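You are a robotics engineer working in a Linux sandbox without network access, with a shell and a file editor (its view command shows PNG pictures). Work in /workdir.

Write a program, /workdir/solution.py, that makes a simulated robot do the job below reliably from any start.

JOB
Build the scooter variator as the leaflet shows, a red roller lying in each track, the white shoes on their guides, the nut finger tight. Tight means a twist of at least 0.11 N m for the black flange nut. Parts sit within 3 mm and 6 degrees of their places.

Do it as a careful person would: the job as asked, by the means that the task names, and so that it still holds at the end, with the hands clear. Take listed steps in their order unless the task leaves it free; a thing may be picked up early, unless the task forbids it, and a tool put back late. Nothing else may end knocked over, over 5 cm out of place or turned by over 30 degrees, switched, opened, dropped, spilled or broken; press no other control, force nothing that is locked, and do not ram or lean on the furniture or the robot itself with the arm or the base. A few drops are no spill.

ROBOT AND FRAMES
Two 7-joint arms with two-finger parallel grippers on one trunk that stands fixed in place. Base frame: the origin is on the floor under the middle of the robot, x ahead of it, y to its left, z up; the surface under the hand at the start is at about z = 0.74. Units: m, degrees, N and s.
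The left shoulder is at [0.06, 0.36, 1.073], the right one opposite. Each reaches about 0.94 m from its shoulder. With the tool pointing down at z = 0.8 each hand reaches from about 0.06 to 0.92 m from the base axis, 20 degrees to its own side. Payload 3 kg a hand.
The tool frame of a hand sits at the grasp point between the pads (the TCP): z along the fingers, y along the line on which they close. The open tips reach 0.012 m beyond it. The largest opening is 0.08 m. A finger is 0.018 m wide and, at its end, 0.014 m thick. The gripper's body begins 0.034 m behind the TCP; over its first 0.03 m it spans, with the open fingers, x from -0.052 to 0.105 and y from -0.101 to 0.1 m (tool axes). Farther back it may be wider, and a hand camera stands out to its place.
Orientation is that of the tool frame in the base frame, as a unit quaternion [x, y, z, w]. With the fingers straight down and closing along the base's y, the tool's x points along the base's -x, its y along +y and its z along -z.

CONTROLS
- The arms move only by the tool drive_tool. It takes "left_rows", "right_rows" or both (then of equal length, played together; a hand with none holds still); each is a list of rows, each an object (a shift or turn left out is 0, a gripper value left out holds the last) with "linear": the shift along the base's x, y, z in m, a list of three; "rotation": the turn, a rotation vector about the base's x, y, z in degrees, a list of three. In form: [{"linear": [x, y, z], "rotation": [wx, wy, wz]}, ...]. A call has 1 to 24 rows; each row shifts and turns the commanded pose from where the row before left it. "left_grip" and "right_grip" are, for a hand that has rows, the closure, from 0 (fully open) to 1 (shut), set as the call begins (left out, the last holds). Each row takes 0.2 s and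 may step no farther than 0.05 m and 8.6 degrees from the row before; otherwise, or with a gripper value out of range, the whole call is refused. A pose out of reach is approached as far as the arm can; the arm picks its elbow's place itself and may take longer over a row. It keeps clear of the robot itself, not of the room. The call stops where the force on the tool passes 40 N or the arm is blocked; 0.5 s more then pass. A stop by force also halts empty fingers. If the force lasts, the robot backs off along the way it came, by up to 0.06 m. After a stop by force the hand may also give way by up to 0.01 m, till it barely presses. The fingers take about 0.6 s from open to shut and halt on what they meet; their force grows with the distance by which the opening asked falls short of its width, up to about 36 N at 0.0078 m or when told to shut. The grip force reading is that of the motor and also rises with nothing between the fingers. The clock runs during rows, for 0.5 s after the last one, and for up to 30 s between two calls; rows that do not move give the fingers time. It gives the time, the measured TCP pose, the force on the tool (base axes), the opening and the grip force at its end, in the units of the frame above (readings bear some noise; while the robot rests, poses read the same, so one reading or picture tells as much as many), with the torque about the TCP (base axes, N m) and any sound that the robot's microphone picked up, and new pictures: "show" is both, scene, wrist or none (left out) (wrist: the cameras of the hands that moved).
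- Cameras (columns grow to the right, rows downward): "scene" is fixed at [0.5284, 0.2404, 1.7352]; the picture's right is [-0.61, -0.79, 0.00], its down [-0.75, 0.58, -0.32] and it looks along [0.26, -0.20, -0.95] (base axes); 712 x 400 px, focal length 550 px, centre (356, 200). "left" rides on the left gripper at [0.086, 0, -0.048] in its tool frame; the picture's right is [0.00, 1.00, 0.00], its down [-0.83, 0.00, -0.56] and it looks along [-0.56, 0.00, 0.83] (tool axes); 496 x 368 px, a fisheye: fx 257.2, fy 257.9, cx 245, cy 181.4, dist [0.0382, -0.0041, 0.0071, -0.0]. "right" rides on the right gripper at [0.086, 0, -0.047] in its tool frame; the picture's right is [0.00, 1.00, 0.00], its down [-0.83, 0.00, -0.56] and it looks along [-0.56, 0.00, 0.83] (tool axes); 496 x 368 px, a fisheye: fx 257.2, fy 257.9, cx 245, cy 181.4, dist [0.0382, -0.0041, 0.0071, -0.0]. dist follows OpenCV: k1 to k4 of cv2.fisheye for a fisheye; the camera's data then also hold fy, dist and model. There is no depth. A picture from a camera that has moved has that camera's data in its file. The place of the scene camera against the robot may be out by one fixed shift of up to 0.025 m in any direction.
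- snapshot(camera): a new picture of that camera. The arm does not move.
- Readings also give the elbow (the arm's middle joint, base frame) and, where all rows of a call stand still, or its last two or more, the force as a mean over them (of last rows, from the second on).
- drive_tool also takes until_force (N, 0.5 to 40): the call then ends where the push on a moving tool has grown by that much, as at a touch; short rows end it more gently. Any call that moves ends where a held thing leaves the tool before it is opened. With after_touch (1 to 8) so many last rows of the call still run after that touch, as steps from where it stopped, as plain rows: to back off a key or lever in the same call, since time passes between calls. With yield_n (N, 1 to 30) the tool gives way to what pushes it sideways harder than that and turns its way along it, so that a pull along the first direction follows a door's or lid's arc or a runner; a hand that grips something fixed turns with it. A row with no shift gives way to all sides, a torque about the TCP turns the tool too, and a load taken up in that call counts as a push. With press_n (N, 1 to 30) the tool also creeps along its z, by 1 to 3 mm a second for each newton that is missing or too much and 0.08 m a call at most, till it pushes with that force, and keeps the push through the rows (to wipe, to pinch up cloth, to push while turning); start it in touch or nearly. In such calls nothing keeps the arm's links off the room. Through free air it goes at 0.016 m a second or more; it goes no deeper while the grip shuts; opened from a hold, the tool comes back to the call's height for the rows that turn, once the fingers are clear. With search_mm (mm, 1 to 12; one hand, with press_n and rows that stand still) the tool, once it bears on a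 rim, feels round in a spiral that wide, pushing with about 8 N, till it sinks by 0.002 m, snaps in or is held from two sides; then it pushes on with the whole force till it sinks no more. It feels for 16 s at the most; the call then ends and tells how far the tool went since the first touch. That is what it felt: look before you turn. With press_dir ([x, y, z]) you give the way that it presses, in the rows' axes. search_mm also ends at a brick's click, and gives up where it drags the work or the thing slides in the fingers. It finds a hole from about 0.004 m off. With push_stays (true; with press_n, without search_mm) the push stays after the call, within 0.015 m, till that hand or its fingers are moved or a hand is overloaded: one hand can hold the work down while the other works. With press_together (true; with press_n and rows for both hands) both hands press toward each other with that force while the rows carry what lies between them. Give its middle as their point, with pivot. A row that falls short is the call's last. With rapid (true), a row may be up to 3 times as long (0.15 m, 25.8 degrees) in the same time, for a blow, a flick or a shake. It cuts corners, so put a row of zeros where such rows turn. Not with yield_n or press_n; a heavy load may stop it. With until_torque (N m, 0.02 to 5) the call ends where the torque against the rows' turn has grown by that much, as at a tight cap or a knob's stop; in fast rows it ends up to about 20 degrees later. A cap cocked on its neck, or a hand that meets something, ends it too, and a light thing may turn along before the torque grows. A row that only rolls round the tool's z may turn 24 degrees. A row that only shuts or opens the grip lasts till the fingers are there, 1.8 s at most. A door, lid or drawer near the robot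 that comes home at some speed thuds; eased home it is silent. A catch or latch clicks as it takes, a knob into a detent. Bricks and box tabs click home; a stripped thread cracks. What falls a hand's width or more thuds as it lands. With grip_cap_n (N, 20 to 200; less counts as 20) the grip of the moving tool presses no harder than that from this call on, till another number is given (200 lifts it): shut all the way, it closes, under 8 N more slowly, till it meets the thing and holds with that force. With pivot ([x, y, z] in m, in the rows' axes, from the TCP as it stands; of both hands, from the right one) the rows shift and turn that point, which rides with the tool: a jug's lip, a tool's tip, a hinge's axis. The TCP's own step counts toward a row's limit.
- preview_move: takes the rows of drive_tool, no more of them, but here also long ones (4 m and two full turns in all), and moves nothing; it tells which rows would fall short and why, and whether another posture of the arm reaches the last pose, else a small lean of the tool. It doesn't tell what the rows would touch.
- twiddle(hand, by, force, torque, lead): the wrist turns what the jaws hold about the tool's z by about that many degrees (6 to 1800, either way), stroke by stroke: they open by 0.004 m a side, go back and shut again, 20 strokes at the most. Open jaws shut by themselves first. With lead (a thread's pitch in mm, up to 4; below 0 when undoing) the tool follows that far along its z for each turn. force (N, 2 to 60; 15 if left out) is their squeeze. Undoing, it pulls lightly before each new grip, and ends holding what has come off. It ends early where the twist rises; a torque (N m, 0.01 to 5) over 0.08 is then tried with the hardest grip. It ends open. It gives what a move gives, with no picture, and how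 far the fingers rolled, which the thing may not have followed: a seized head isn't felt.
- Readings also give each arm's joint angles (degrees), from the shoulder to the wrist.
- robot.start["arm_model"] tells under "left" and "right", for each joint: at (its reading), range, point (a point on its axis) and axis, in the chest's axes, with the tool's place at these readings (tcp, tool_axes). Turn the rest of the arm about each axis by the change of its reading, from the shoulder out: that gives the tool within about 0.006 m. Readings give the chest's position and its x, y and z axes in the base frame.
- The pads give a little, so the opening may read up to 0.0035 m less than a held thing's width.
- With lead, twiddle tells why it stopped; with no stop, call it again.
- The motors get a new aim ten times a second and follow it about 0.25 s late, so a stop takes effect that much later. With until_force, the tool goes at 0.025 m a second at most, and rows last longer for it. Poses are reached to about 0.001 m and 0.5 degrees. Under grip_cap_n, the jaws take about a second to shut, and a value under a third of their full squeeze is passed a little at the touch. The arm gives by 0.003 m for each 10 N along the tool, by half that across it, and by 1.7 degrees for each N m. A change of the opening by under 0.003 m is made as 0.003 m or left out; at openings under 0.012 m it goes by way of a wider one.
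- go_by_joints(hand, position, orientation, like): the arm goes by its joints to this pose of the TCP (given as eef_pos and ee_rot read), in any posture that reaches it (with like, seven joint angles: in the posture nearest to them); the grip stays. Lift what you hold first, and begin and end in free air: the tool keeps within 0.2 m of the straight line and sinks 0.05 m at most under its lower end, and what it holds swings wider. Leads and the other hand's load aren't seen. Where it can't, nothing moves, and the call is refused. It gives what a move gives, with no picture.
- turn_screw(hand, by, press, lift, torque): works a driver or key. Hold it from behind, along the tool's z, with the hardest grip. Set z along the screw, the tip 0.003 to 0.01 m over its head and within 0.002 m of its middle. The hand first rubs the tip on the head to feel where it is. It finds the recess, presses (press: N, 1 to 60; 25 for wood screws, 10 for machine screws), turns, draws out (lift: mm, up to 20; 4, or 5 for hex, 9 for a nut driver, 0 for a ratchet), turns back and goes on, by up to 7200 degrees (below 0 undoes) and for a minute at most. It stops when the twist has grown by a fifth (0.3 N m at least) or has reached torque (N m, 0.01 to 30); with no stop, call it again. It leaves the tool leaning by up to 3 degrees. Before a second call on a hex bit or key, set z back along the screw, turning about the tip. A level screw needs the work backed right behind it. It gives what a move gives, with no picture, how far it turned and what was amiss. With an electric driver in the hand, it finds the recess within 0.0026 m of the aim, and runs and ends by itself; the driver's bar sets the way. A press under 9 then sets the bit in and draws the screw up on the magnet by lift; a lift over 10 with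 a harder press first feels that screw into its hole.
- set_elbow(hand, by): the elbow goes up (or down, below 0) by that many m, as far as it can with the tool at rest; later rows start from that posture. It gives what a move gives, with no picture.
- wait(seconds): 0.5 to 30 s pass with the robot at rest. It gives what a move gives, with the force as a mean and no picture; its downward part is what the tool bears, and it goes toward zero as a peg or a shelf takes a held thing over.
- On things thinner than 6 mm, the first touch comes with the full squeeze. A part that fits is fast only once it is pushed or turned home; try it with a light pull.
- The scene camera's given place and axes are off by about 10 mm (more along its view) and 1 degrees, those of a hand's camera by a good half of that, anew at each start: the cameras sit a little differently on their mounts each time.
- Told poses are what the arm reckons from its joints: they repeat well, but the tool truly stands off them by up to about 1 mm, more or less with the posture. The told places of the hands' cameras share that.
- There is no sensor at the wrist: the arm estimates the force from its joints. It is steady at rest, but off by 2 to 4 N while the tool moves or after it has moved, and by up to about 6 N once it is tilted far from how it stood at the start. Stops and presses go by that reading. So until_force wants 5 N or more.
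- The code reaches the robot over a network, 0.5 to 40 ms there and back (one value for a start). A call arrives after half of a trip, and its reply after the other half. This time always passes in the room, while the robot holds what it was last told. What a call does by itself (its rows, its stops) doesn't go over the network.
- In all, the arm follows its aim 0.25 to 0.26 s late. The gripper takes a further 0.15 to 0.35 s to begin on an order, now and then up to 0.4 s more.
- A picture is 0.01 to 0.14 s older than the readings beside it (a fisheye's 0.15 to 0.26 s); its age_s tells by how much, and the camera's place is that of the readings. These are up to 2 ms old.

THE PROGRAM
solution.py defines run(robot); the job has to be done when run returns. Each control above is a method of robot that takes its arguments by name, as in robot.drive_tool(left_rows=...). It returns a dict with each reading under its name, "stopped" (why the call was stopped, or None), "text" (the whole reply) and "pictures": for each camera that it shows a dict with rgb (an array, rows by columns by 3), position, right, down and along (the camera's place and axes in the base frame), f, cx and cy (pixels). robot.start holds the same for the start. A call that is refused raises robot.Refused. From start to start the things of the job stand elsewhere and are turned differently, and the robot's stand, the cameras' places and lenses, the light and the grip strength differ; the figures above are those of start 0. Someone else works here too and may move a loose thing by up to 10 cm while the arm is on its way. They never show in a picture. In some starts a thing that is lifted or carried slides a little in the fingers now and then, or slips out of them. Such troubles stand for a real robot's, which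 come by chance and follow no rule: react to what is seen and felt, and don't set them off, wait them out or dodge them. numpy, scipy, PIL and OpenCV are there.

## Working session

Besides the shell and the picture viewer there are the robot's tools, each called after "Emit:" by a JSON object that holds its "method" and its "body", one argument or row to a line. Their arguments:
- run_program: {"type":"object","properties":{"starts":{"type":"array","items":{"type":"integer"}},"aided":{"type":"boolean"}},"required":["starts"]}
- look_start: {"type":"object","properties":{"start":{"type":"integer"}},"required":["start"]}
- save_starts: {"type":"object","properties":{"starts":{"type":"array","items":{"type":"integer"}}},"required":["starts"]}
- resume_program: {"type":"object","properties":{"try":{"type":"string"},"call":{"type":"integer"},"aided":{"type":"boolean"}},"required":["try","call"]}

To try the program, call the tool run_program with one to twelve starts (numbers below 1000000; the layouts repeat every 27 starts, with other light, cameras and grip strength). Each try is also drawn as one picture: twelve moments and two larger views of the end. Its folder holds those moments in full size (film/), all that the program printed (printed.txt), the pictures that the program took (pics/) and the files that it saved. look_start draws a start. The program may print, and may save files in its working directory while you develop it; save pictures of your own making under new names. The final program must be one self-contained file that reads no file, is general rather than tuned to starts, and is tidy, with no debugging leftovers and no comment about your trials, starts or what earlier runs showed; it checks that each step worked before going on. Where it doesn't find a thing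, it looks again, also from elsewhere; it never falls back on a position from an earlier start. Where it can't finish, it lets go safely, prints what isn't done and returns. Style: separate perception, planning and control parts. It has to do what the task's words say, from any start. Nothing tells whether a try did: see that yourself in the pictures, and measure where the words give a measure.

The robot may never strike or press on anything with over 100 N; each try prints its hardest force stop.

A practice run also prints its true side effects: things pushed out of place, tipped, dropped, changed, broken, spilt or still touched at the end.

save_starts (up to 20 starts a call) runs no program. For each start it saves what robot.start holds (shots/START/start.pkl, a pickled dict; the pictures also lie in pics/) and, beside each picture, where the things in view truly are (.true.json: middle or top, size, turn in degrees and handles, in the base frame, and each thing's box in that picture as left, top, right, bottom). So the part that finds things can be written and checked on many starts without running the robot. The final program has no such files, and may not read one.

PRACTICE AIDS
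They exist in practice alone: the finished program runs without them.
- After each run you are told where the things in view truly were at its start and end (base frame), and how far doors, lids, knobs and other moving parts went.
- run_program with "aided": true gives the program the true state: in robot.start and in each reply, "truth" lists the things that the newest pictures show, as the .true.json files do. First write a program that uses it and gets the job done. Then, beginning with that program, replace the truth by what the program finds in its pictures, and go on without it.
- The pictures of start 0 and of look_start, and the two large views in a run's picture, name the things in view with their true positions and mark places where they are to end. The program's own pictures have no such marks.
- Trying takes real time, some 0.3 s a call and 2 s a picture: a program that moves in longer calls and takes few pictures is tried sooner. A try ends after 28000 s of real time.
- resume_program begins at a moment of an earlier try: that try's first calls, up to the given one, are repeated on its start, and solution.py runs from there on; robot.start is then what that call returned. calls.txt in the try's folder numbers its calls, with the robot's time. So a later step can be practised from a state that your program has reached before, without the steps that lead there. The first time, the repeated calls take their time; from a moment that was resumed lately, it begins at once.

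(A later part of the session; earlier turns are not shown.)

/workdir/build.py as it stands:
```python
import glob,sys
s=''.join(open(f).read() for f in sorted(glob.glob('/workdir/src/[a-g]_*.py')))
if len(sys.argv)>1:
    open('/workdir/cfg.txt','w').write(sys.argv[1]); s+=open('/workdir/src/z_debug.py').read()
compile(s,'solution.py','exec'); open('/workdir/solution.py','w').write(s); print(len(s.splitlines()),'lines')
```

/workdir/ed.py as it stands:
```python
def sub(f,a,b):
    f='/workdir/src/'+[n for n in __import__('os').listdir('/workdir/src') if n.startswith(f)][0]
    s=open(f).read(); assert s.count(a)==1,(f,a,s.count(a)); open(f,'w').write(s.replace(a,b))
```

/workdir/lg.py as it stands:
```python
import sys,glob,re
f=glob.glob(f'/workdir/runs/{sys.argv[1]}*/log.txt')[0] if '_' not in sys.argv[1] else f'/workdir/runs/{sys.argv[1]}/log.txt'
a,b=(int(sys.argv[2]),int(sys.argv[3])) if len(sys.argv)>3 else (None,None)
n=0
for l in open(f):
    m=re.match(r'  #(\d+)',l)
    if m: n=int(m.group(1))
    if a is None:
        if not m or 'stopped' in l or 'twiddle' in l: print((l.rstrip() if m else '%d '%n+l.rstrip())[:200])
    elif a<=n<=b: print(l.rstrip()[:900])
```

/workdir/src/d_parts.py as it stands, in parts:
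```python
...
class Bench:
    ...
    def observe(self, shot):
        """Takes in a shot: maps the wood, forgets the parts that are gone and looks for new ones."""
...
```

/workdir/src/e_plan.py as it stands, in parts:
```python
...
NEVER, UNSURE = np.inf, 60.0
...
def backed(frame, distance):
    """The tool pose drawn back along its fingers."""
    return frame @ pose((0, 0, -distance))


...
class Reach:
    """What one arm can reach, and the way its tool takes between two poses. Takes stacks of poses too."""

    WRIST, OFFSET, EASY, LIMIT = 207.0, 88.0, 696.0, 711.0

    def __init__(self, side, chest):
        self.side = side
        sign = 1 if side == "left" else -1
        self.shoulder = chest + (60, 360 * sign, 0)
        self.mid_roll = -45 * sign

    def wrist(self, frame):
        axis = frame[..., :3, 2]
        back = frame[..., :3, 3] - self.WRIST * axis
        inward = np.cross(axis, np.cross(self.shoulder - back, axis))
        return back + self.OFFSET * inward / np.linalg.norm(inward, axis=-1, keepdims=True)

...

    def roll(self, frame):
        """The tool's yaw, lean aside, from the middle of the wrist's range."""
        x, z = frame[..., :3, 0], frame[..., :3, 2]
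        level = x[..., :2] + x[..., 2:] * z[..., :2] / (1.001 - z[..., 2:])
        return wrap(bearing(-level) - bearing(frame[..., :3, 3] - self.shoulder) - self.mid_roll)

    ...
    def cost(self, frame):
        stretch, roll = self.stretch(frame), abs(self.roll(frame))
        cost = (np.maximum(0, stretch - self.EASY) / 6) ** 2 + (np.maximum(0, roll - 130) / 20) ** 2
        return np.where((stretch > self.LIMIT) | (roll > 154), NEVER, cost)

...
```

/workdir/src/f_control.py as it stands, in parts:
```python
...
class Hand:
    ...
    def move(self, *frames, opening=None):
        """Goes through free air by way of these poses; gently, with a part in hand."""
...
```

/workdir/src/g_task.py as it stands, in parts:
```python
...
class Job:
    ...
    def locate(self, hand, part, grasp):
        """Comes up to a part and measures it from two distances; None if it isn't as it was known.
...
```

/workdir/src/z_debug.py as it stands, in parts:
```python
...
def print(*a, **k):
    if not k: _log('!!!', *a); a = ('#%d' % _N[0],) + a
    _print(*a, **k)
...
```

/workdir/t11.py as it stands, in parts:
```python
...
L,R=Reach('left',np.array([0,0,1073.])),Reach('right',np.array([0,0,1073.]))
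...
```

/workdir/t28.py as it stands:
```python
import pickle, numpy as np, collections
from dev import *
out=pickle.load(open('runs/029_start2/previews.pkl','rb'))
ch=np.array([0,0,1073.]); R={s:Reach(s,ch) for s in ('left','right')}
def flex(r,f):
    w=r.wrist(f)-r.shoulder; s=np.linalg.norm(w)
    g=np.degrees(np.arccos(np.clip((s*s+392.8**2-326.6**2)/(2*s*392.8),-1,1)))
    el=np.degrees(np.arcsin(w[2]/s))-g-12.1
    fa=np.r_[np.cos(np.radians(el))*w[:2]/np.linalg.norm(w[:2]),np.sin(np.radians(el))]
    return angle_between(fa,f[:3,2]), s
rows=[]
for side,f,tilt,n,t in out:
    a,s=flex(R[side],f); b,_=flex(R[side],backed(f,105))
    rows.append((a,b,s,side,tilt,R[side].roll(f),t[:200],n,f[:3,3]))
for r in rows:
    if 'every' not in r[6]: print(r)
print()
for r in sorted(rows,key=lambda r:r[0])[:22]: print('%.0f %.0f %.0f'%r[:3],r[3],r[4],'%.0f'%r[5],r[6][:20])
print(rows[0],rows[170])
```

```bash
cd /workdir; python - <<'EOF'
from ed import sub
sub('e','''    WRIST, OFFSET, EASY, LIMIT = 207.0, 88.0, 696.0, 711.0
''','''    UPPER_ARM, FOREARM, KINK, WRIST, OFFSET = 326.6, 392.8, 12.1, 207.0, 88.0
    EASY, LIMIT = 696.0, 711.0
''')
sub('e','''    def roll(self, frame):''','''    def backbend(self, frame):
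        """How far the hand is bent up against the forearm, with the elbow up."""
        out, stretch = self.wrist(frame) - self.shoulder, self.stretch(frame)
        level = np.linalg.norm(out[..., :2], axis=-1)
        corner = (stretch ** 2 + self.FOREARM ** 2 - self.UPPER_ARM ** 2) / (2 * stretch * self.FOREARM)
        droop = np.arccos(np.clip(corner, -1, 1)) + np.radians(self.KINK) - np.arctan2(out[..., 2], level)
        ahead = (frame[..., :2, 2] * out[..., :2]).sum(-1) / level
        return np.degrees(np.arcsin(np.clip(ahead * np.sin(droop) + frame[..., 2, 2] * np.cos(droop), -1, 1)))

    def roll(self, frame):''')
sub('e','''        return np.where((stretch > self.LIMIT) | (roll > 154), NEVER, cost)''','''        return np.where((stretch > self.LIMIT) | (roll > 154) | (self.backbend(frame) > 22), NEVER, cost)''')
EOF
cat >> t28.py <<'EOF'
print()
bb=[(R[s].backbend(f),R[s].backbend(backed(f,105)),s,tilt,t[:12]) for s,f,tilt,n,t in out]
for r in sorted(bb,key=lambda r:-r[0])[:30]: print('%.0f %.0f'%r[:2],*r[2:])
EOF
python t28.py | tail -31; python lg.py 028_start2 209 215; cat t16.py
```

```text
54 60 right 52 every row is
47 52 left 52 every row is
44 49 right 52 every row is
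43 43 left 52 every row is
43 49 left 52 every row is
41 45 right 52 every row is
40 45 left 52 every row is
39 42 right 52 every row is
39 46 right 52 every row is
38 45 left 52 every row is
38 45 right 52 every row is
38 40 right 44 right hand w
37 44 left 52 every row is
37 39 right 44 right hand w
34 39 right 52 every row is
33 30 left 36 every row is
31 28 left 36 every row is
30 26 left 52 every row is
30 26 right -34 every row is
30 38 right 52 every row is
30 32 left 44 every row is
30 31 left 44 every row is
28 23 right -34 every row is
27 33 right 52 every row is
27 25 right 44 every row is
26 30 left 52 every row is
26 22 left -34 every row is
26 34 left 52 every row is
26 34 left 52 every row is
26 24 left 36 every row is
  #209 l 1 show=wrist | 660.2 -83.0 785.6 F -0.9 -0.7 -1.7 w36.4
 seen nothing
pick right sleeve 1 693.0 -68.4 752.1 w24 yaw 188 tilt 52 cant 0 skew 0 off 8 stretch 534
  #210 l 24 | 536.4 303.3 982.0 F -0.7 1.1 -0.5 w36.4
  #211 l 7 | 499.5 418.6 1003.4 F -1.4 0.4 0.7 w36.4
  #212 r 24 ight_grip=0.55 | 579.0 -184.6 826.4 F 0.1 3.4 -2.3 w35.9
  #213 r 10 ight_grip=0.55 | 596.6 -129.2 826.9 F 2.0 2.9 -0.9 w35.9
  #214 r 5 ight_grip=0.55 | 596.3 -126.8 828.2 F 1.4 3.4 -0.8 w35.9
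  #215 r 4 ight_grip=0.55 | 597.2 -124.8 828.1 F 0.8 5.3 -0.3 w35.9
!!! Setback: the right hand fell short of its aim.
=== recover sleeve 0 call 215 clock 736.6
from t11 import *
rng=np.random.default_rng(0)
import collections
res=collections.Counter()
for trial in range(60):
    B=world(trial%14); P=Planner(B,L,R)
    kind=[SLEEVE,ROLLER,SHOE,NUT][trial%4]; rest=rng.integers(1,len(kind.rests))
    order=list(KINDS); B.parts=[p for p in B.parts if order.index(p.kind)>=order.index(kind)]
    if kind in (SHOE,NUT): B.seated=[Seat(PLATE)]
    B.parts.remove(B.of_kind(kind)[0])
    while True:
        xy=np.array([rng.uniform(600,860),rng.uniform(*((0,330) if kind is ROLLER else (-220,120)))])
        p=Part(kind,pose((*xy,740),spin(rng.uniform(0,360)))@kind.rests[rest][0],rest)
        if B.heights()[B.cell(p.points)].max()==0: break
    B.parts.append(p); seat=Seat(kind,{ROLLER:30}.get(kind,0)); out=[]; t0=time.time()
    for k in range(6):
        c,g=P.fitting(p,seat)
        if g: out.append('FIT'); break
        f=P.ferrying(p,seat)
        if not f: out.append('NONE'); break
        out.append(say(f)+'w%d o%d r%d'%(f[1].width,f[1].offset,f[3].rest)); B.parts.remove(p); p=f[3]; B.parts.append(p)
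    res[out[-1]]+=1
    print(kind.name[:4],rest,xy.round(),'%.0fs'%(time.time()-t0),*out)
print(res)
```

```bash
cd /workdir; python - <<'EOF'
from ed import sub
sub('g','''        if seen is None:
            self.planner.letdowns.append(grasp.pose)
            self.bench.observe(far)''','''        if seen is None:
            self.bench.observe(far)''')
sub('g','''        part = self.locate(hand, part, grasp)
        if part is None:''','''        self.planner.letdowns.append(grasp.pose)
        part = self.locate(hand, part, grasp)
        if part is None:''')
sub('g','''            return False
        self.planner.letdowns.append(grasp.pose)
        hand.move(backed(grasp.pose, 24))''','''            return False
        hand.move(backed(grasp.pose, 24))''')
EOF
sed -i 's/B.heights()\[B.cell(p.points)\]/np.maximum(*B.heights())[B.cell(p.points)]/' t16.py; cat t11.py | head -40; time python t16.py
```

```text
from dev import *
NAME={'pulley sleeve':SLEEVE,'ramp plate':PLATE,'red roller weight':ROLLER,'white guide shoe':SHOE,'black flange nut':NUT}
L,R=Reach('left',np.array([0,0,1073.])),Reach('right',np.array([0,0,1073.]))
def world(st):
    B=Bench(pose((785,60,740)),pose((785,60,740))); B.wood=(B.cells[...,0]>570)&(B.cells[...,0]<(925 if st==4 else 980))&(B.cells[...,1]<470); B.wood|=(B.cells[...,0]>570)&(B.cells[...,0]<1000)&(B.cells[...,1]<-40); B.seen[:]=True
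    T={}
    for f in glob.glob(f'shots/{st}/**/*.true.json',recursive=True):
        j=json.load(open(f)); j=j if isinstance(j,list) else j.get('things',j)
        for t in j:
            if t['name'] in NAME: T[tuple(t['centre'])]=t
    for c,t in T.items():
        k=NAME[t['name']]; yaw=t['yaw']+{PLATE:90,NUT:30}.get(k,0)
        B.parts.append(Part(k,pose((c[0]*1e3,c[1]*1e3,748 if k is ROLLER else 740),spin(yaw))@k.rests[0][0]))
    return B
def say(f): return '%s%d/%d(%d,%d)'%(f[0].side[0],f[1].tilt,f[0].stretch(f[1].pose),*f[3].middle[:2])
if __name__=='__main__':
  for st in range(14):
    B=world(st); P=Planner(B,L,R); out=[]; t0=time.time()
    for seat in [Seat(SLEEVE)]+[Seat(ROLLER,y) for y in TRACKS]+[Seat(PLATE)]+[Seat(SHOE,y) for y in GUIDES]+[Seat(NUT)]:
        ps=B.of_kind(seat.kind)
        if not ps: out.append('missing'); continue
        (c,g),p=min(((P.fitting(p,seat),p) for p in ps),key=lambda a:a[0][0])
        if g: out.append('%s:%.1f'%(seat.kind.name[:2],c))
        else:
            f=P.ferrying(p,seat)
            out.append('%s>%s'%(seat.kind.name[:2],'NONE(%d,%d)'%tuple(p.middle[:2]) if not f else say(f)))
        B.parts.remove(p); B.seated.append(seat)
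    print(st,'%.0fs'%(time.time()-t0),' '.join(out))
slee 1 [ 766. -128.] 4s l52/696(661,-128)w24 o8 r0 FIT
roll 1 [604. 268.] 4s l52/462(629,272)w18 o8 r0 FIT
shoe 3 [790. -35.] 3s r-10/693(684,-58)w18 o0 r3 r52/563(677,-80)w18 o8 r0 FIT
nut 2 [ 812. -219.] 3s r-20/633(629,-160)w24 o0 r0 FIT
slee 1 [609.  28.] 4s l52/614(629,-16)w24 o8 r0 FIT
roll 1 [824. 179.] 5s l10/686(709,208)w18 o0 r1 r52/690(677,208)w18 o8 r0 FIT
shoe 3 [ 607. -178.] 2s l52/675(629,-144)w18 o8 r0 FIT
nut 1 [635.  25.] 3s r52/543(624,34)w24 o8 r2 l-20/522(629,48)w24 o0 r0 FIT
slee 1 [681. -55.] 4s r52/584(629,-48)w24 o4 r0 FIT
roll 1 [684. 196.] 4s l52/503(709,208)w18 o8 r0 FIT
shoe 4 [ 831. -143.] 2s r52/675(677,-80)w16 o0 r0 FIT
nut 1 [622.  63.] 3s l-20/516(626,139)w24 o0 r2 r-20/625(629,144)w24 o0 r0 FIT
slee 1 [662.  78.] 4s l52/523(629,112)w24 o0 r0 FIT
roll 1 [687.  50.] 4s r52/651(661,48)w18 o8 r0 FIT
shoe 5 [ 660. -202.] 4s r0/537(620,-165)w18 o0 r5 l52/674(629,-144)w16 o8 r0 FIT
nut 2 [ 652. -189.] 3s r52/542(629,-160)w24 o8 r0 FIT
slee 1 [678.   8.] 4s l52/677(645,16)w24 o4 r0 FIT
roll 1 [764. 306.] 4s l52/615(693,304)w18 o8 r0 FIT
shoe 3 [730. -75.] 3s r0/659(640,-39)w18 o0 r3 r52/619(629,-48)w18 o8 r0 FIT
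nut 2 [797. -51.] 4s r0/689(674,-91)w24 o0 r2 l-20/633(677,-96)w24 o0 r0 FIT
slee 1 [804. -79.] 5s r-20/691(693,-80)w24 o0 r1 r52/665(693,-80)w24 o0 r0 FIT
roll 1 [785. 308.] 5s l0/648(789,384)w18 o0 r1 l52/690(773,400)w18 o8 r0 FIT
shoe 1 [639. 111.] 3s l52/547(624,135)w16 o8 r4 l52/547(629,128)w16 o8 r0 FIT
nut 2 [814. -57.] 3s r10/690(695,-84)w24 o0 r2 r-20/626(677,-96)w24 o0 r0 FIT
slee 1 [740. -69.] 5s r0/660(661,0)w42 o0 r1 r52/581(629,16)w24 o8 r0 FIT
roll 1 [611. 242.] 4s l52/440(629,240)w18 o8 r0 FIT
shoe 3 [ 787. -215.] 3s r0/664(645,-134)w18 o0 r3 r52/648(645,-128)w18 o8 r0 FIT
nut 1 [ 819. -197.] 3s r-20/642(640,-141)w24 o0 r2 r52/488(645,-144)w24 o8 r0 FIT
slee 1 [ 667. -138.] 4s r52/531(661,-128)w24 o0 r0 FIT
roll 1 [659.  41.] 4s r52/676(629,32)w18 o8 r0 FIT
shoe 5 [675. -80.] 3s l0/682(656,-71)w16 o0 r5 r52/610(661,-64)w16 o8 r0 FIT
nut 2 [638. -82.] 2s r-20/515(629,-96)w24 o0 r0 FIT
slee 1 [611.  60.] 4s r52/590(629,48)w24 o0 r0 FIT
roll 1 [620. 215.] 4s l52/662(629,208)w18 o8 r0 FIT
shoe 5 [ 845. -177.] 3s r-20/684(645,-134)w16 o0 r5 r52/648(645,-128)w16 o8 r0 FIT
nut 2 [615. -91.] 3s l-20/625(629,-80)w24 o0 r0 FIT
slee 1 [ 680. -128.] 4s r52/678(645,-64)w24 o8 r0 FIT
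roll 1 [829. 169.] 4s l44/693(805,192)w18 o0 r0 FIT
shoe 3 [ 786. -163.] 3s r0/679(698,-72)w18 o0 r3 r52/672(645,-64)w18 o4 r0 FIT
nut 2 [837. -29.] 6s r-16/699(693,-64)w17 o6 r1 r-20/568(658,-75)w24 o0 r2 l-20/612(645,-64)w24 o0 r0 FIT
slee 1 [650. -41.] 4s l52/561(629,-48)w24 o8 r0 FIT
roll 1 [623. 324.] 4s l52/434(629,320)w18 o8 r0 FIT
shoe 3 [ 683. -156.] 3s r0/584(645,-134)w18 o0 r3 r52/648(645,-128)w18 o8 r0 FIT
nut 1 [651. -24.] 4s r52/617(626,-11)w24 o8 r2 l-20/552(629,-16)w24 o0 r0 FIT
slee 1 [ 850. -195.] 5s r-10/695(677,-96)w24 o0 r1 l52/607(677,-96)w24 o0 r0 FIT
roll 1 [616. 240.] 4s l52/647(629,240)w18 o8 r0 FIT
shoe 2 [827. -59.] 3s r-20/702(666,-56)w18 o0 r2 r52/646(661,-48)w18 o8 r0 FIT
nut 1 [ 619. -196.] 4s r-20/458(624,-157)w24 o0 r2 r52/468(629,-160)w24 o8 r0 FIT
slee 1 [765. -51.] 5s r0/690(693,-80)w24 o0 r1 r52/665(693,-80)w24 o0 r0 FIT
roll 1 [720. 167.] 4s l44/681(677,176)w18 o0 r0 FIT
shoe 2 [ 750. -153.] 2s r52/692(661,-48)w18 o8 r0 FIT
nut 1 [ 838. -198.] 3s r-20/659(640,-141)w24 o0 r2 r52/488(645,-144)w24 o8 r0 FIT
slee 1 [ 699. -109.] 5s r0/608(613,-112)w42 o0 r1 l52/574(613,-112)w24 o0 r0 FIT
roll 1 [803. 160.] 4s l52/675(789,192)w18 o8 r0 FIT
shoe 1 [623.  21.] 3s l52/512(608,7)w16 o8 r4 l52/619(613,0)w16 o8 r0 FIT
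nut 2 [ 808. -110.] 2s r-20/649(693,-80)w24 o0 r0 FIT
slee 1 [659. -97.] 4s r52/524(661,-96)w24 o0 r0 FIT
roll 1 [600. 246.] 4s l52/422(629,224)w18 o8 r0 FIT
shoe 1 [819. -76.] 4s r-20/695(693,-64)w16 o0 r1 l52/597(666,-88)w18 o8 r2 r52/640(661,-96)w18 o8 r0 FIT
nut 1 [853. -49.] 4s r-32/703(679,-100)w24 o-6 r2 r52/649(677,-96)w24 o8 r0 FIT
Counter({'FIT': 60})
real	3m39.026s
user	3m19.741s
sys	0m18.589s
```

```bash
cd /workdir; cp -r src src_v6; python build.py "{'drops':{'rol':2,'sho':2},'p':0.45,'seed':1,'attempts':4}"
```

```text
2195 lines
```

Emit:
{"method": "run_program", "body": {
  "starts": [27,28,29,30],
  "aided": true
}}

```text
start 27: the program ran to its end; ended at 1827 s after 733 calls; force stops 0; side effects: none; picture: runs/030_start27/film.png
truly, at the start (base frame, m): pulley sleeve middle [0.665, -0.001, 0.761], turned -65.0 degrees; ramp plate middle [0.869, -0.165, 0.747], turned -63.0 degrees; red roller weight middle [0.755, 0.38, 0.757], turned -90.0 degrees; red roller weight middle [0.755, 0.33, 0.757], turned -90.0 degrees; red roller weight middle [0.755, 0.28, 0.757], turned -90.0 degrees; red roller weight middle [0.855, 0.38, 0.757], turned -90.0 degrees; red roller weight middle [0.848, 0.33, 0.757], turned -90.0 degrees; red roller weight middle [0.855, 0.28, 0.757], turned -90.0 degrees; white guide shoe middle [0.679, -0.193, 0.749], turned -14.0 degrees; white guide shoe middle [0.664, -0.239, 0.749], turned 26.0 degrees; white guide shoe middle [0.741, -0.312, 0.749], turned 25.0 degrees; black flange nut middle [0.91, -0.28, 0.746], turned -77.0 degrees; black damper rubber middle [0.685, -0.492, 0.754], turned -90.0 degrees
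truly, at the end (base frame, m): ramp plate middle [0.785, 0.06, 0.801], turned 150.0 degrees; red roller weight middle [0.763, 0.073, 0.778], turned -30.0 degrees; red roller weight middle [0.786, 0.086, 0.778], turned -90.0 degrees; red roller weight middle [0.762, 0.047, 0.778], turned 30.0 degrees; white guide shoe middle [0.824, 0.06, 0.799], turned 0.0 degrees; white guide shoe middle [0.643, -0.137, 0.749], turned 29.0 degrees; white guide shoe middle [0.64, -0.214, 0.749], turned -152.0 degrees; black flange nut middle [0.91, -0.28, 0.746], turned -77.0 degrees; black damper rubber middle [0.685, -0.492, 0.754], turned -90.0 degrees; black damper rubber middle [0.685, -0.577, 0.754], turned -90.0 degrees; black damper rubber middle [0.81, -0.492, 0.754], turned -90.0 degrees; black damper rubber middle [0.81, -0.577, 0.754], turned -90.0 degrees
#159 Setback: the roller slipped out of the fingers.
#201 Setback: the roller slipped out of the fingers.
#323 Setback: the shoe slipped out of the fingers.
#345 Setback: the shoe slipped out of the fingers.
#550 Setback: the shoe didn't come within reach.
#612 Setback: the right hand fell short of its aim.
#669 Setback: the right hand fell short of its aim.
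#726 Setback: the right hand fell short of its aim.
#731 Setback: the right hand fell short of its aim.
#731 Giving up, as the shoe step keeps going wrong. Not done: shoe (2 of 3 not in place), nut (1 of 1 not in place), tightening the nut.

start 28: the program ran to its end; ended at 1148 s after 520 calls; force stops 0; side effects: none; picture: runs/030_start28/film.png
truly, at the start (base frame, m): pulley sleeve middle [0.767, -0.12, 0.761], turned -127.0 degrees; ramp plate middle [0.901, -0.122, 0.747], turned -83.0 degrees; red roller weight middle [0.759, 0.351, 0.757], turned 90.0 degrees; red roller weight middle [0.755, 0.33, 0.757], turned -90.0 degrees; red roller weight middle [0.763, 0.304, 0.757], turned -90.0 degrees; red roller weight middle [0.851, 0.38, 0.757], turned -90.0 degrees; red roller weight middle [0.855, 0.33, 0.757], turned -90.0 degrees; red roller weight middle [0.855, 0.28, 0.757], turned -90.0 degrees; white guide shoe middle [0.691, -0.11, 0.749], turned 5.0 degrees; white guide shoe middle [0.72, -0.23, 0.749], turned 28.0 degrees; white guide shoe middle [0.653, -0.206, 0.749], turned 24.0 degrees; black flange nut middle [0.793, -0.207, 0.746], turned -92.0 degrees; black damper rubber middle [0.685, -0.492, 0.754], turned -90.0 degrees
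truly, at the end (base frame, m): ramp plate middle [0.785, 0.06, 0.801], turned 29.0 degrees; white guide shoe middle [0.765, 0.026, 0.799], turned -120.0 degrees; white guide shoe middle [0.766, 0.095, 0.799], turned 120.0 degrees; white guide shoe middle [0.825, 0.06, 0.799], turned 0.0 degrees; black flange nut middle [0.785, 0.06, 0.815], turned -63.0 degrees; black damper rubber middle [0.685, -0.492, 0.754], turned -90.0 degrees; black damper rubber middle [0.685, -0.577, 0.754], turned -90.0 degrees; black damper rubber middle [0.81, -0.492, 0.754], turned -90.0 degrees; black damper rubber middle [0.81, -0.577, 0.754], turned -90.0 degrees
#92 Setback: the roller slipped out of the fingers.
#133 Setback: the roller slipped out of the fingers.
#318 Setback: the shoe slipped out of the fingers.
#337 Setback: the shoe slipped out of the fingers.
#473 Setback: the nut sits badly in the fingers.
#519 The variator is built and its nut is tight.

start 29: the program ran to its end; ended at 2020 s after 765 calls; force stops 0; side effects: none; picture: runs/030_start29/film.png
truly, at the start (base frame, m): pulley sleeve middle [0.683, -0.128, 0.761], turned -104.0 degrees; ramp plate middle [0.828, -0.126, 0.747], turned -90.0 degrees; red roller weight middle [0.755, 0.38, 0.757], turned -90.0 degrees; red roller weight middle [0.755, 0.33, 0.757], turned -90.0 degrees; red roller weight middle [0.754, 0.28, 0.757], turned -90.0 degrees; red roller weight middle [0.855, 0.38, 0.757], turned -90.0 degrees; red roller weight middle [0.857, 0.33, 0.757], turned -90.0 degrees; red roller weight middle [0.857, 0.287, 0.757], turned -87.0 degrees; white guide shoe middle [0.711, -0.201, 0.749], turned 17.0 degrees; white guide shoe middle [0.745, -0.123, 0.749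], turned -2.0 degrees; white guide shoe middle [0.769, -0.292, 0.749], turned 3.0 degrees; black flange nut middle [0.712, -0.263, 0.746], turned -102.0 degrees
truly, at the end (base frame, m): pulley sleeve middle [0.785, 0.06, 0.773], turned -14.0 degrees; ramp plate middle [0.828, -0.126, 0.747], turned -90.0 degrees; red roller weight middle [0.762, 0.047, 0.778], turned 30.0 degrees; red roller weight middle [0.808, 0.073, 0.778], turned -150.0 degrees; red roller weight middle [0.971, 0.235, 0.749], turned 4.0 degrees; red roller weight middle [0.785, 0.086, 0.778], turned -90.0 degrees; red roller weight middle [0.786, 0.034, 0.778], turned -90.0 degrees; red roller weight middle [0.763, 0.073, 0.778], turned 150.0 degrees; white guide shoe middle [0.711, -0.201, 0.749], turned 17.0 degrees; white guide shoe middle [0.745, -0.123, 0.749], turned -2.0 degrees; white guide shoe middle [0.769, -0.292, 0.749], turned 3.0 degrees; black flange nut middle [0.712, -0.263, 0.746], turned -102.0 degrees; black damper rubber middle [0.685, -0.492, 0.754], turned -90.0 degrees; black damper rubber middle [0.685, -0.577, 0.754], turned -90.0 degrees; black damper rubber middle [0.81, -0.492, 0.754], turned -90.0 degrees; black damper rubber middle [0.81, -0.577, 0.754], turned -90.0 degrees
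#76 Setback: the roller slipped out of the fingers.
#113 Setback: the roller slipped out of the fingers.
#153 Setback: the roller slipped out of the fingers.
#316 Setback: no roller is to be seen within reach.
#389 Setback: no roller is to be seen within reach.
#464 Setback: no roller is to be seen within reach.
#539 Setback: no roller is to be seen within reach.
#614 Setback: no roller is to be seen within reach.
#689 Setback: no roller is to be seen within reach.
#764 Setback: no roller is to be seen within reach.
#764 Giving up, as the roller step keeps going wrong. Not done: roller (1 of 6 not in place), ramp plate (1 of 1 not in place), shoe (3 of 3 not in place), nut (1 of 1 not in place), tightening the nut.

start 30: the program ran to its end; ended at 1608 s after 683 calls; force stops 1, the hardest at 40 N; side effects: va roller0 on the floor; picture: runs/030_start30/film.png
truly, at the start (base frame, m): pulley sleeve middle [0.68, -0.001, 0.761], turned -67.0 degrees; ramp plate middle [0.831, -0.164, 0.747], turned -87.0 degrees; red roller weight middle [0.755, 0.38, 0.757], turned -90.0 degrees; red roller weight middle [0.755, 0.33, 0.757], turned -90.0 degrees; red roller weight middle [0.755, 0.28, 0.757], turned -90.0 degrees; red roller weight middle [0.854, 0.38, 0.757], turned -90.0 degrees; red roller weight middle [0.855, 0.33, 0.757], turned -90.0 degrees; red roller weight middle [0.855, 0.28, 0.757], turned -90.0 degrees; white guide shoe middle [0.706, -0.107, 0.749], turned -3.0 degrees; white guide shoe middle [0.7, -0.232, 0.749], turned -10.0 degrees; white guide shoe middle [0.656, -0.162, 0.749], turned 1.0 degrees; black flange nut middle [0.916, -0.199, 0.746], turned -82.0 degrees; black damper rubber middle [0.685, -0.492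, 0.754], turned -90.0 degrees
truly, at the end (base frame, m): pulley sleeve middle [0.785, 0.06, 0.773], turned -67.0 degrees; ramp plate middle [0.831, -0.164, 0.747], turned -87.0 degrees; red roller weight middle [0.808, 0.073, 0.778], turned -150.0 degrees; red roller weight middle [0.785, 0.034, 0.778], turned -90.0 degrees; red roller weight middle [0.763, 0.073, 0.778], turned -30.0 degrees; red roller weight middle [0.785, 0.086, 0.778], turned -90.0 degrees; red roller weight middle [0.762, 0.047, 0.778], turned 30.0 degrees; white guide shoe middle [0.706, -0.107, 0.749], turned -3.0 degrees; white guide shoe middle [0.7, -0.232, 0.749], turned -10.0 degrees; white guide shoe middle [0.656, -0.162, 0.749], turned 1.0 degrees; black flange nut middle [0.916, -0.199, 0.746], turned -82.0 degrees; black damper rubber middle [0.685, -0.492, 0.754], turned -90.0 degrees; black damper rubber middle [0.685, -0.577, 0.754], turned -90.0 degrees; black damper rubber middle [0.81, -0.492, 0.754], turned -90.0 degrees; black damper rubber middle [0.81, -0.577, 0.754], turned -90.0 degrees
#87 Setback: the left hand was stopped on its way.
#91 Setback: the roller slipped out of the fingers.
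#113 Setback: the roller slipped out of the fingers.
#131 Setback: the roller slipped out of the fingers.
#317 Setback: no roller is to be seen within reach.
#390 Setback: no roller is to be seen within reach.
#463 Setback: no roller is to be seen within reach.
#536 Setback: no roller is to be seen within reach.
#609 Setback: no roller is to be seen within reach.
#682 Setback: no roller is to be seen within reach.
#682 Giving up, as the roller step keeps going wrong. Not done: roller (1 of 6 not in place), ramp plate (1 of 1 not in place), shoe (3 of 3 not in place), nut (1 of 1 not in place), tightening the nut.
```

```bash
cd /workdir; python lg.py 030_start27 | awk '$1>=318' | grep -v "fixture\|evidence" | cut -c1-170 | head -120
```

```text
321 put right shoe 0 613.9 -175.5 750.3
321 *** DROP at row 0 of 6
323 !!! Setback: the shoe slipped out of the fingers.
323 === recover shoe 0 call 323 clock 554.0
327 inspect 631.5 -198.4 773.8 230
327 known: nut(909,-277,746)0.76 sho(741,-311,750)0.68 sho5(647,-211,749)0.68
333  seen nothing
333 compared
333 known: nut(909,-277,746)0.76 sho(741,-311,750)0.68 sho5(647,-211,749)0.68
333 === fit shoe 120 call 333 clock 573.0
333 pick right shoe 0 741.2 -311.2 750.3 w16 yaw -64 tilt 0 cant 0 skew 0 off 0 stretch 605
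338  seen shoe 0 740.4 -311.7 750.3 0.80 true 0.6 -0.3 -1.3 yaw 25
342 put right shoe 0 645.9 -143.5 750.3
342 *** DROP at row 7 of 14
345 !!! Setback: the shoe slipped out of the fingers.
345 === recover shoe 0 call 345 clock 609.1
349 inspect 656.2 -163.4 784.6 230
349 known: nut(909,-277,746)0.76 sho4(661,-277,749)0.65 sho(640,-214,750)0.69
355 compared
355 known: nut(909,-277,746)0.76 sho4(661,-277,749)0.65 sho(640,-214,750)0.69
355 === fit shoe 120 call 355 clock 630.9
355 pick right shoe 0 640.4 -213.7 750.3 w18 yaw 24 tilt 0 cant 0 skew 0 off 0 stretch 522
360  seen shoe 1 639.8 -214.1 748.1 0.70 true 0.2 0.1 0.9 yaw -152
360 pick right shoe 4 660.7 -277.1 749.3 w16 yaw 21 tilt 0 cant 0 skew 0 off 0 stretch 531
364  seen shoe 5 660.1 -278.1 749.2 0.86 true 0.9 -0.9 -0.2 yaw 25
364 pick right shoe 1 639.8 -214.1 748.1 w16 yaw 118 tilt 52 cant 0 skew 0 off 8 stretch 524
368  seen shoe 0 640.2 -213.4 750.2 0.63 true -0.2 -0.6 -1.2 yaw -152
368 pick right shoe 5 660.1 -278.1 749.2 w16 yaw -65 tilt 0 cant 0 skew 0 off 0 stretch 529
373  seen shoe 5 660.4 -277.3 749.3 0.74 true 0.6 -1.7 -0.3 yaw 25
377 put right shoe 5 640.9 -134.8 749.3
381 pick right shoe 5 640.9 -134.8 749.3 w16 yaw 120 tilt 52 cant 0 skew 0 off 4 stretch 560
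386  seen shoe -1 643.1 -135.6 753.5 0.71 true -0.1 -1.4 -4.5 yaw 29
386 pick right shoe -1 643.1 -135.6 753.5 w16 yaw -62 tilt -10 cant 0 skew 0 off 0 stretch 526
391  seen shoe 5 641.2 -134.4 749.2 0.66 true 1.8 -2.6 -0.2 yaw 29
391 pick right shoe 0 640.2 -213.4 750.2 w16 yaw 118 tilt 0 cant 0 skew 0 off 0 stretch 522
396  seen shoe 1 640.8 -214.6 748.1 0.69 true -0.8 0.6 0.9 yaw -152
396 pick right shoe 5 641.2 -134.4 749.2 w16 yaw 120 tilt 52 cant 0 skew 0 off 4 stretch 562
400  seen shoe -1 643.5 -136.2 751.9 0.72 true -0.5 -0.8 -2.9 yaw 29
402 inspect 645.9 -59.5 740.3 260
402 known: sho1(641,-215,748)1.00 sho-1(643,-136,752)1.00
404 inspect 645.9 -219.5 740.3 260
404 known: sho1(641,-215,748)1.00 sho-1(643,-136,752)1.00 nut(909,-279,746)0.71
406 inspect 645.9 60.5 740.3 260
406 known: sho1(641,-215,748)1.00 sho-1(643,-136,752)1.00 nut(909,-279,746)0.71
408 inspect 875.9 -59.5 740.3 260
408 known: sho1(641,-215,748)1.00 sho-1(643,-136,752)1.00 nut(909,-279,746)0.71
412 inspect 645.9 180.5 740.3 260
412 known: sho1(641,-215,748)1.00 sho-1(643,-136,752)1.00 nut(909,-279,746)0.71
415 inspect 645.9 -379.5 740.3 260
415 known: sho1(641,-215,748)1.00 sho-1(643,-136,752)1.00 nut(909,-279,746)0.71
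418 inspect 875.9 -219.5 740.3 260
418 known: sho1(641,-215,748)1.00 sho-1(643,-136,752)1.00 nut(909,-279,746)0.71
420 inspect 875.9 60.5 740.3 260
420 known: sho1(641,-215,748)1.00 sho-1(643,-136,752)1.00 nut(909,-279,746)0.71
425 inspect 875.9 180.5 740.3 260
425 known: sho1(641,-215,748)1.00 sho-1(643,-136,752)1.00 nut(909,-279,746)0.71
428 inspect 875.9 -379.5 740.3 260
428 known: sho1(641,-215,748)1.00 sho-1(643,-136,752)1.00 nut(909,-279,746)0.71
431 inspect 645.9 340.5 740.3 260
431 known: sho1(641,-215,748)1.00 sho-1(643,-136,752)1.00 nut(909,-279,746)0.71
434 inspect 875.9 340.5 740.3 260
434 known: sho1(641,-215,748)1.00 sho-1(643,-136,752)1.00 nut(909,-279,746)0.71
437 inspect 640.8 -214.6 748.1 150
437 known: nut(909,-279,746)0.42 sho5(643,-136,749)0.72 sho(641,-214,750)0.89
439 inspect 643.5 -136.2 751.9 150
439 known: nut(909,-279,746)0.42 sho5(643,-136,749)0.72 sho(641,-214,750)0.89
442 inspect 908.9 -278.5 746.3 150
442 known: sho5(643,-136,749)0.72 sho(641,-214,750)0.89 nut(910,-279,746)0.78
444 inspect 645.9 -59.5 740.3 190
444 known: sho5(643,-136,749)0.72 sho(641,-214,750)0.89 nut(910,-279,746)0.78
446 inspect 645.9 -219.5 740.3 190
446 known: sho5(643,-136,749)0.72 sho(641,-214,750)0.89 nut(910,-279,746)0.78
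448 inspect 645.9 60.5 740.3 190
448 known: sho5(643,-136,749)0.72 sho(641,-214,750)0.89 nut(910,-279,746)0.78
450 inspect 875.9 -59.5 740.3 190
450 known: sho5(643,-136,749)0.72 sho(641,-214,750)0.89 nut(910,-279,746)0.78
452 inspect 645.9 180.5 740.3 190
452 known: sho5(643,-136,749)0.72 sho(641,-214,750)0.89 nut(910,-279,746)0.78
454 inspect 645.9 -379.5 740.3 190
454 known: sho5(643,-136,749)0.72 sho(641,-214,750)0.89 nut(910,-279,746)0.78
456 inspect 875.9 -219.5 740.3 190
456 known: sho5(643,-136,749)0.72 sho(641,-214,750)0.89 nut(910,-279,746)0.78
458 inspect 875.9 60.5 740.3 190
458 known: sho5(643,-136,749)0.72 sho(641,-214,750)0.89 nut(910,-279,746)0.78
463 inspect 875.9 180.5 740.3 190
463 known: sho5(643,-136,749)0.72 sho(641,-214,750)0.89 nut(910,-279,746)0.78
467 inspect 875.9 -379.5 740.3 190
467 known: sho5(643,-136,749)0.72 sho(641,-214,750)0.89 nut(910,-279,746)0.78
470 inspect 645.9 340.5 740.3 190
470 known: sho5(643,-136,749)0.72 sho(641,-214,750)0.89 nut(910,-279,746)0.78
473 inspect 875.9 340.5 740.3 190
473 known: sho5(643,-136,749)0.72 sho(641,-214,750)0.89 nut(910,-279,746)0.78
473 pick right shoe 0 641.1 -214.3 750.2 w16 yaw -63 tilt 0 cant 0 skew 0 off 0 stretch 523
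478  seen shoe 1 639.7 -213.5 748.1 0.68 true 0.3 -0.5 0.9 yaw -152
481 inspect 905.1 -277.9 746.3 150
481 known: sho1(640,-213,748)1.00 sho5(642,-136,749)0.63 nut(910,-279,746)0.76
483 inspect 645.9 -219.5 740.3 260
483 known: sho1(640,-213,748)1.00 sho5(642,-136,749)0.63 nut(910,-279,746)0.76
485 inspect 645.9 -59.5 740.3 260
485 known: sho1(640,-213,748)1.00 sho5(642,-136,749)0.63 nut(910,-279,746)0.76
487 inspect 645.9 -379.5 740.3 260
487 known: sho1(640,-213,748)1.00 sho5(642,-136,749)0.63 nut(910,-279,746)0.76
489 inspect 875.9 -219.5 740.3 260
489 known: sho1(640,-213,748)1.00 sho5(642,-136,749)0.63 nut(910,-279,746)0.76
491 inspect 645.9 60.5 740.3 260
491 known: sho1(640,-213,748)1.00 sho5(642,-136,749)0.63 nut(910,-279,746)0.76
493 inspect 875.9 -59.5 740.3 260
493 known: sho1(640,-213,748)1.00 sho5(642,-136,749)0.63 nut(910,-279,746)0.76
495 inspect 875.9 -379.5 740.3 260
495 known: sho1(640,-213,748)1.00 sho5(642,-136,749)0.63 nut(910,-279,746)0.76
497 inspect 875.9 60.5 740.3 260
497 known: sho1(640,-213,748)1.00 sho5(642,-136,749)0.63 nut(910,-279,746)0.76
499 inspect 645.9 180.5 740.3 260
499 known: sho1(640,-213,748)1.00 sho5(642,-136,749)0.63 nut(910,-279,746)0.76
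504 inspect 875.9 180.5 740.3 260
504 known: sho1(640,-213,748)1.00 sho5(642,-136,749)0.63 nut(910,-279,746)0.76
506 inspect 645.9 340.5 740.3 260
506 known: sho1(640,-213,748)1.00 sho5(642,-136,749)0.63 nut(910,-279,746)0.76
508 inspect 875.9 340.5 740.3 260
508 known: sho1(640,-213,748)1.00 sho5(642,-136,749)0.63 nut(910,-279,746)0.76
```

```bash
cd /workdir; for r in 27 28 29 30; do echo == $r; grep -n -B3 -A4 "roller slipped\|stopped on its way" runs/030_start$r/log.txt | grep -v "===" | cut -d- -f2- | cut -c1-130 | grep -v "^$" | grep "DROP\|#\|slipped" | awk '/DROP/||/slipped/||/grip=0.[45]/||/left the/||/stopped/' | head -14;  python lg.py 030_start$r | grep -A4 "roller slipped" | grep -m3 known | cut -c1-250; done; python lg.py 030_start30 80 91 | cut -c1-200
```

```text
== 27
  #158 l 3 left_grip=0.4 | 826.8 247.8 799.1 F -1.5 2.4 2.1 w48.1 
  #159 l 2 left_grip=0.55 | 826.6 247.3 798.6 F -2.5 2.2 2.4 w36.0 
224:!!! Setback: the roller slipped out of the fingers.
  #160 l 3 left_grip=0.47 | 826.6 247.3 798.6 F -2.5 2.3 2.3 w42.0 
  #200 l 3 left_grip=0.4 | 698.6 273.9 774.7 F -1.4 -0.3 0.8 w47.8 
  #201 l 2 left_grip=0.55 | 698.5 273.3 774.6 F -0.7 0.9 1.0 w35.7 
298:!!! Setback: the roller slipped out of the fingers.
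  #202 l 3 left_grip=0.48 | 698.5 273.4 774.6 F -0.6 0.9 1.0 w41.8 
163 known: rol(856,281,757)0.72 rol1(788,317,747)0.95
205 known: rol1(696,314,747)0.97
== 28
  #91 l 3 left_grip=0.4 | 801.4 82.4 849.9 F -0.2 0.4 0.3 w48.3 
  #92 l 2 left_grip=0.55 | 801.4 82.6 849.9 F 0.3 0.2 0.0 w36.2 
117:!!! Setback: the roller slipped out of the fingers.
  #93 l 3 left_grip=0.47 | 801.4 82.6 849.8 F 0.0 0.2 0.0 w42.1 
  #132 l 3 left_grip=0.4 | 828.0 274.9 798.5 F -0.5 1.1 0.8 w48.3 
  #133 l 2 left_grip=0.55 | 827.9 274.1 798.8 F 0.2 0.8 0.6 w36.2 
187:!!! Setback: the roller slipped out of the fingers.
  #134 l 3 left_grip=0.47 | 827.9 274.1 798.8 F 0.0 0.8 0.6 w42.1 
96 known: rol(855,331,758)0.71 rol(855,281,758)0.69 rol(756,330,758)0.79 rol(851,381,758)0.72 rol(759,351,758)0.75 rol(630,260,750)0.69
137 known: rol(855,331,758)0.71 rol(855,281,758)0.69 rol(756,330,758)0.79 rol(759,351,758)0.75 rol(848,201,750)0.75
== 29
  #75 l 3 left_grip=0.4 | 769.3 291.6 799.4 F -1.7 1.3 -2.2 w48.0 
  #76 l 2 left_grip=0.55 | 769.2 291.6 799.3 F -1.8 1.3 -2.0 w36.2 
98:!!! Setback: the roller slipped out of the fingers.
  #77 l 3 left_grip=0.47 | 769.2 291.6 799.3 F -1.7 1.4 -2.1 w42.2 
  #113 l 17 | 766.5 202.7 790.0 F -0.5 2.2 -0.8 w0.0 stopped in row 6 (left hand): the held thing left the tool; the commanded pos
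163:!!! Setback: the roller slipped out of the fingers.
  #152 l 3 left_grip=0.4 | 820.6 227.1 792.3 F 0.7 2.4 -1.6 w48.3 
  #153 l 2 left_grip=0.55 | 820.5 226.6 792.3 F 1.2 2.5 -1.6 w36.2 
232:!!! Setback: the roller slipped out of the fingers.
  #154 l 3 left_grip=0.47 | 820.7 226.6 792.2 F 1.2 2.5 -1.5 w42.2 
80 known: rol(757,331,758)0.79 rol(858,288,758)0.71 rol(857,330,758)0.68 rol(756,281,758)0.77 rol(855,381,758)0.68 rol(872,423,758)0.74
117 known: rol(858,288,758)0.71 rol(857,330,758)0.68 rol(855,381,758)0.68 rol(876,427,750)0.87 rol(971,236,750)0.71
157 known: rol(858,288,758)0.71 rol(876,427,750)0.87 rol(971,236,750)0.71 rol(831,251,750)0.78
== 30
  #87 l 2 | 804.2 72.6 799.0 F 3.6 -1.7 2.7 w12.9 stopped in row 2 (left hand): the force on the tool passed its limit at 40 N (th
*** DROP at row 3 of 11
  #90 l 3 left_grip=0.4 | 804.2 145.2 818.6 F 1.7 -0.9 1.1 w47.9 
  #91 l 2 left_grip=0.55 | 804.2 145.0 817.6 F 1.1 -1.6 0.3 w36.0 
123:!!! Setback: the roller slipped out of the fingers.
  #92 l 3 left_grip=0.47 | 804.3 145.0 817.7 F 1.1 -1.7 0.7 w41.9 
  #112 l 3 left_grip=0.4 | 766.9 225.0 785.8 F 0.6 -2.0 1.6 w48.2 
  #113 l 2 left_grip=0.55 | 767.8 224.9 786.4 F -0.5 -1.6 0.4 w36.0 
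164:!!! Setback: the roller slipped out of the fingers.
  #114 l 3 left_grip=0.47 | 767.8 224.9 786.4 F -0.5 -1.5 0.5 w42.2 
  #131 l 19 | 766.5 267.8 785.8 F 0.5 -2.7 0.7 w0.0 stopped in row 4 (left hand): the held thing left the tool; the commanded pose
200:!!! Setback: the roller slipped out of the fingers.
95 known: rol(856,330,757)0.73 rol(856,280,757)0.70 rol(757,330,757)0.76 rol(757,280,757)0.78 rol(854,380,757)0.72
117 known: rol(856,330,757)0.73 rol(856,280,757)0.70 rol(757,330,757)0.76 rol(854,380,757)0.72 rol1(798,279,747)0.96
135 known: rol(856,330,757)0.73 rol(856,280,757)0.70 rol(854,380,757)0.72 rol1(798,279,747)0.96 rol(756,322,757)0.78
  #80 l 2 | 755.1 376.6 784.5 F 2.8 -1.5 2.0 w13.2
  #81 l 24 | 804.0 70.3 826.4 F 0.6 -1.1 2.4 w13.2
  #82 l 1 show=wrist | 803.9 70.4 826.4 F 0.7 -1.0 2.1 w13.2
 in hand -0.0 0.1 -0.0 / -0.0 -0.0 0.1 0.85 true -2.3 -0.4 -0.2 yaw -151
 fixture 0.3 0.0 -0.1 / 0.1 0.0 0.0 0.80
  #83 l 4 til_force=7 | 804.9 71.1 816.3 F -0.5 -0.4 1.2 w13.2 stopped in row 4 (left hand): the force on the tool changed by as much as was asked; the c
  #84 l 2 press_n=10 search_mm=2 | 805.9 72.8 795.7 F -0.6 -0.8 1.3 w12.9 stopped in row 2 (left hand): it sank and bears again, or is held from two sides; the comm
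  #85 l 1 show=wrist | 805.9 72.8 795.7 F 0.1 -0.5 0.2 w12.9
 in hand -0.0 0.0 -0.0 / -0.0 -0.0 0.0 0.77 true -2.2 -0.1 -0.6 yaw -153
 fixture 0.4 -0.2 0.1 / -0.0 0.0 -0.0 0.87
  #86 l 2 | 805.5 72.6 796.1 F 12.5 -2.0 -18.8 w12.9
  #87 l 2 | 804.2 72.6 799.0 F 3.6 -1.7 2.7 w12.9 stopped in row 2 (left hand): the force on the tool passed its limit at 40 N (the readings
!!! Setback: the left hand was stopped on its way.
=== recover roller 30 call 87 clock 179.8
  #88 l 4 | 804.2 72.3 849.2 F 0.1 -1.4 0.2 w12.9
put left roller 0 805.9 191.9 749.2
*** DROP at row 3 of 11
  #89 l 3 | 803.8 111.4 840.1 F 2.0 1.3 1.8 w12.9
  #90 l 3 left_grip=0.4 | 804.2 145.2 818.6 F 1.7 -0.9 1.1 w47.9
  #91 l 2 left_grip=0.55 | 804.2 145.0 817.6 F 1.1 -1.6 0.3 w36.0
!!! Setback: the roller slipped out of the fingers.
=== recover roller 30 call 91 clock 188.6
```

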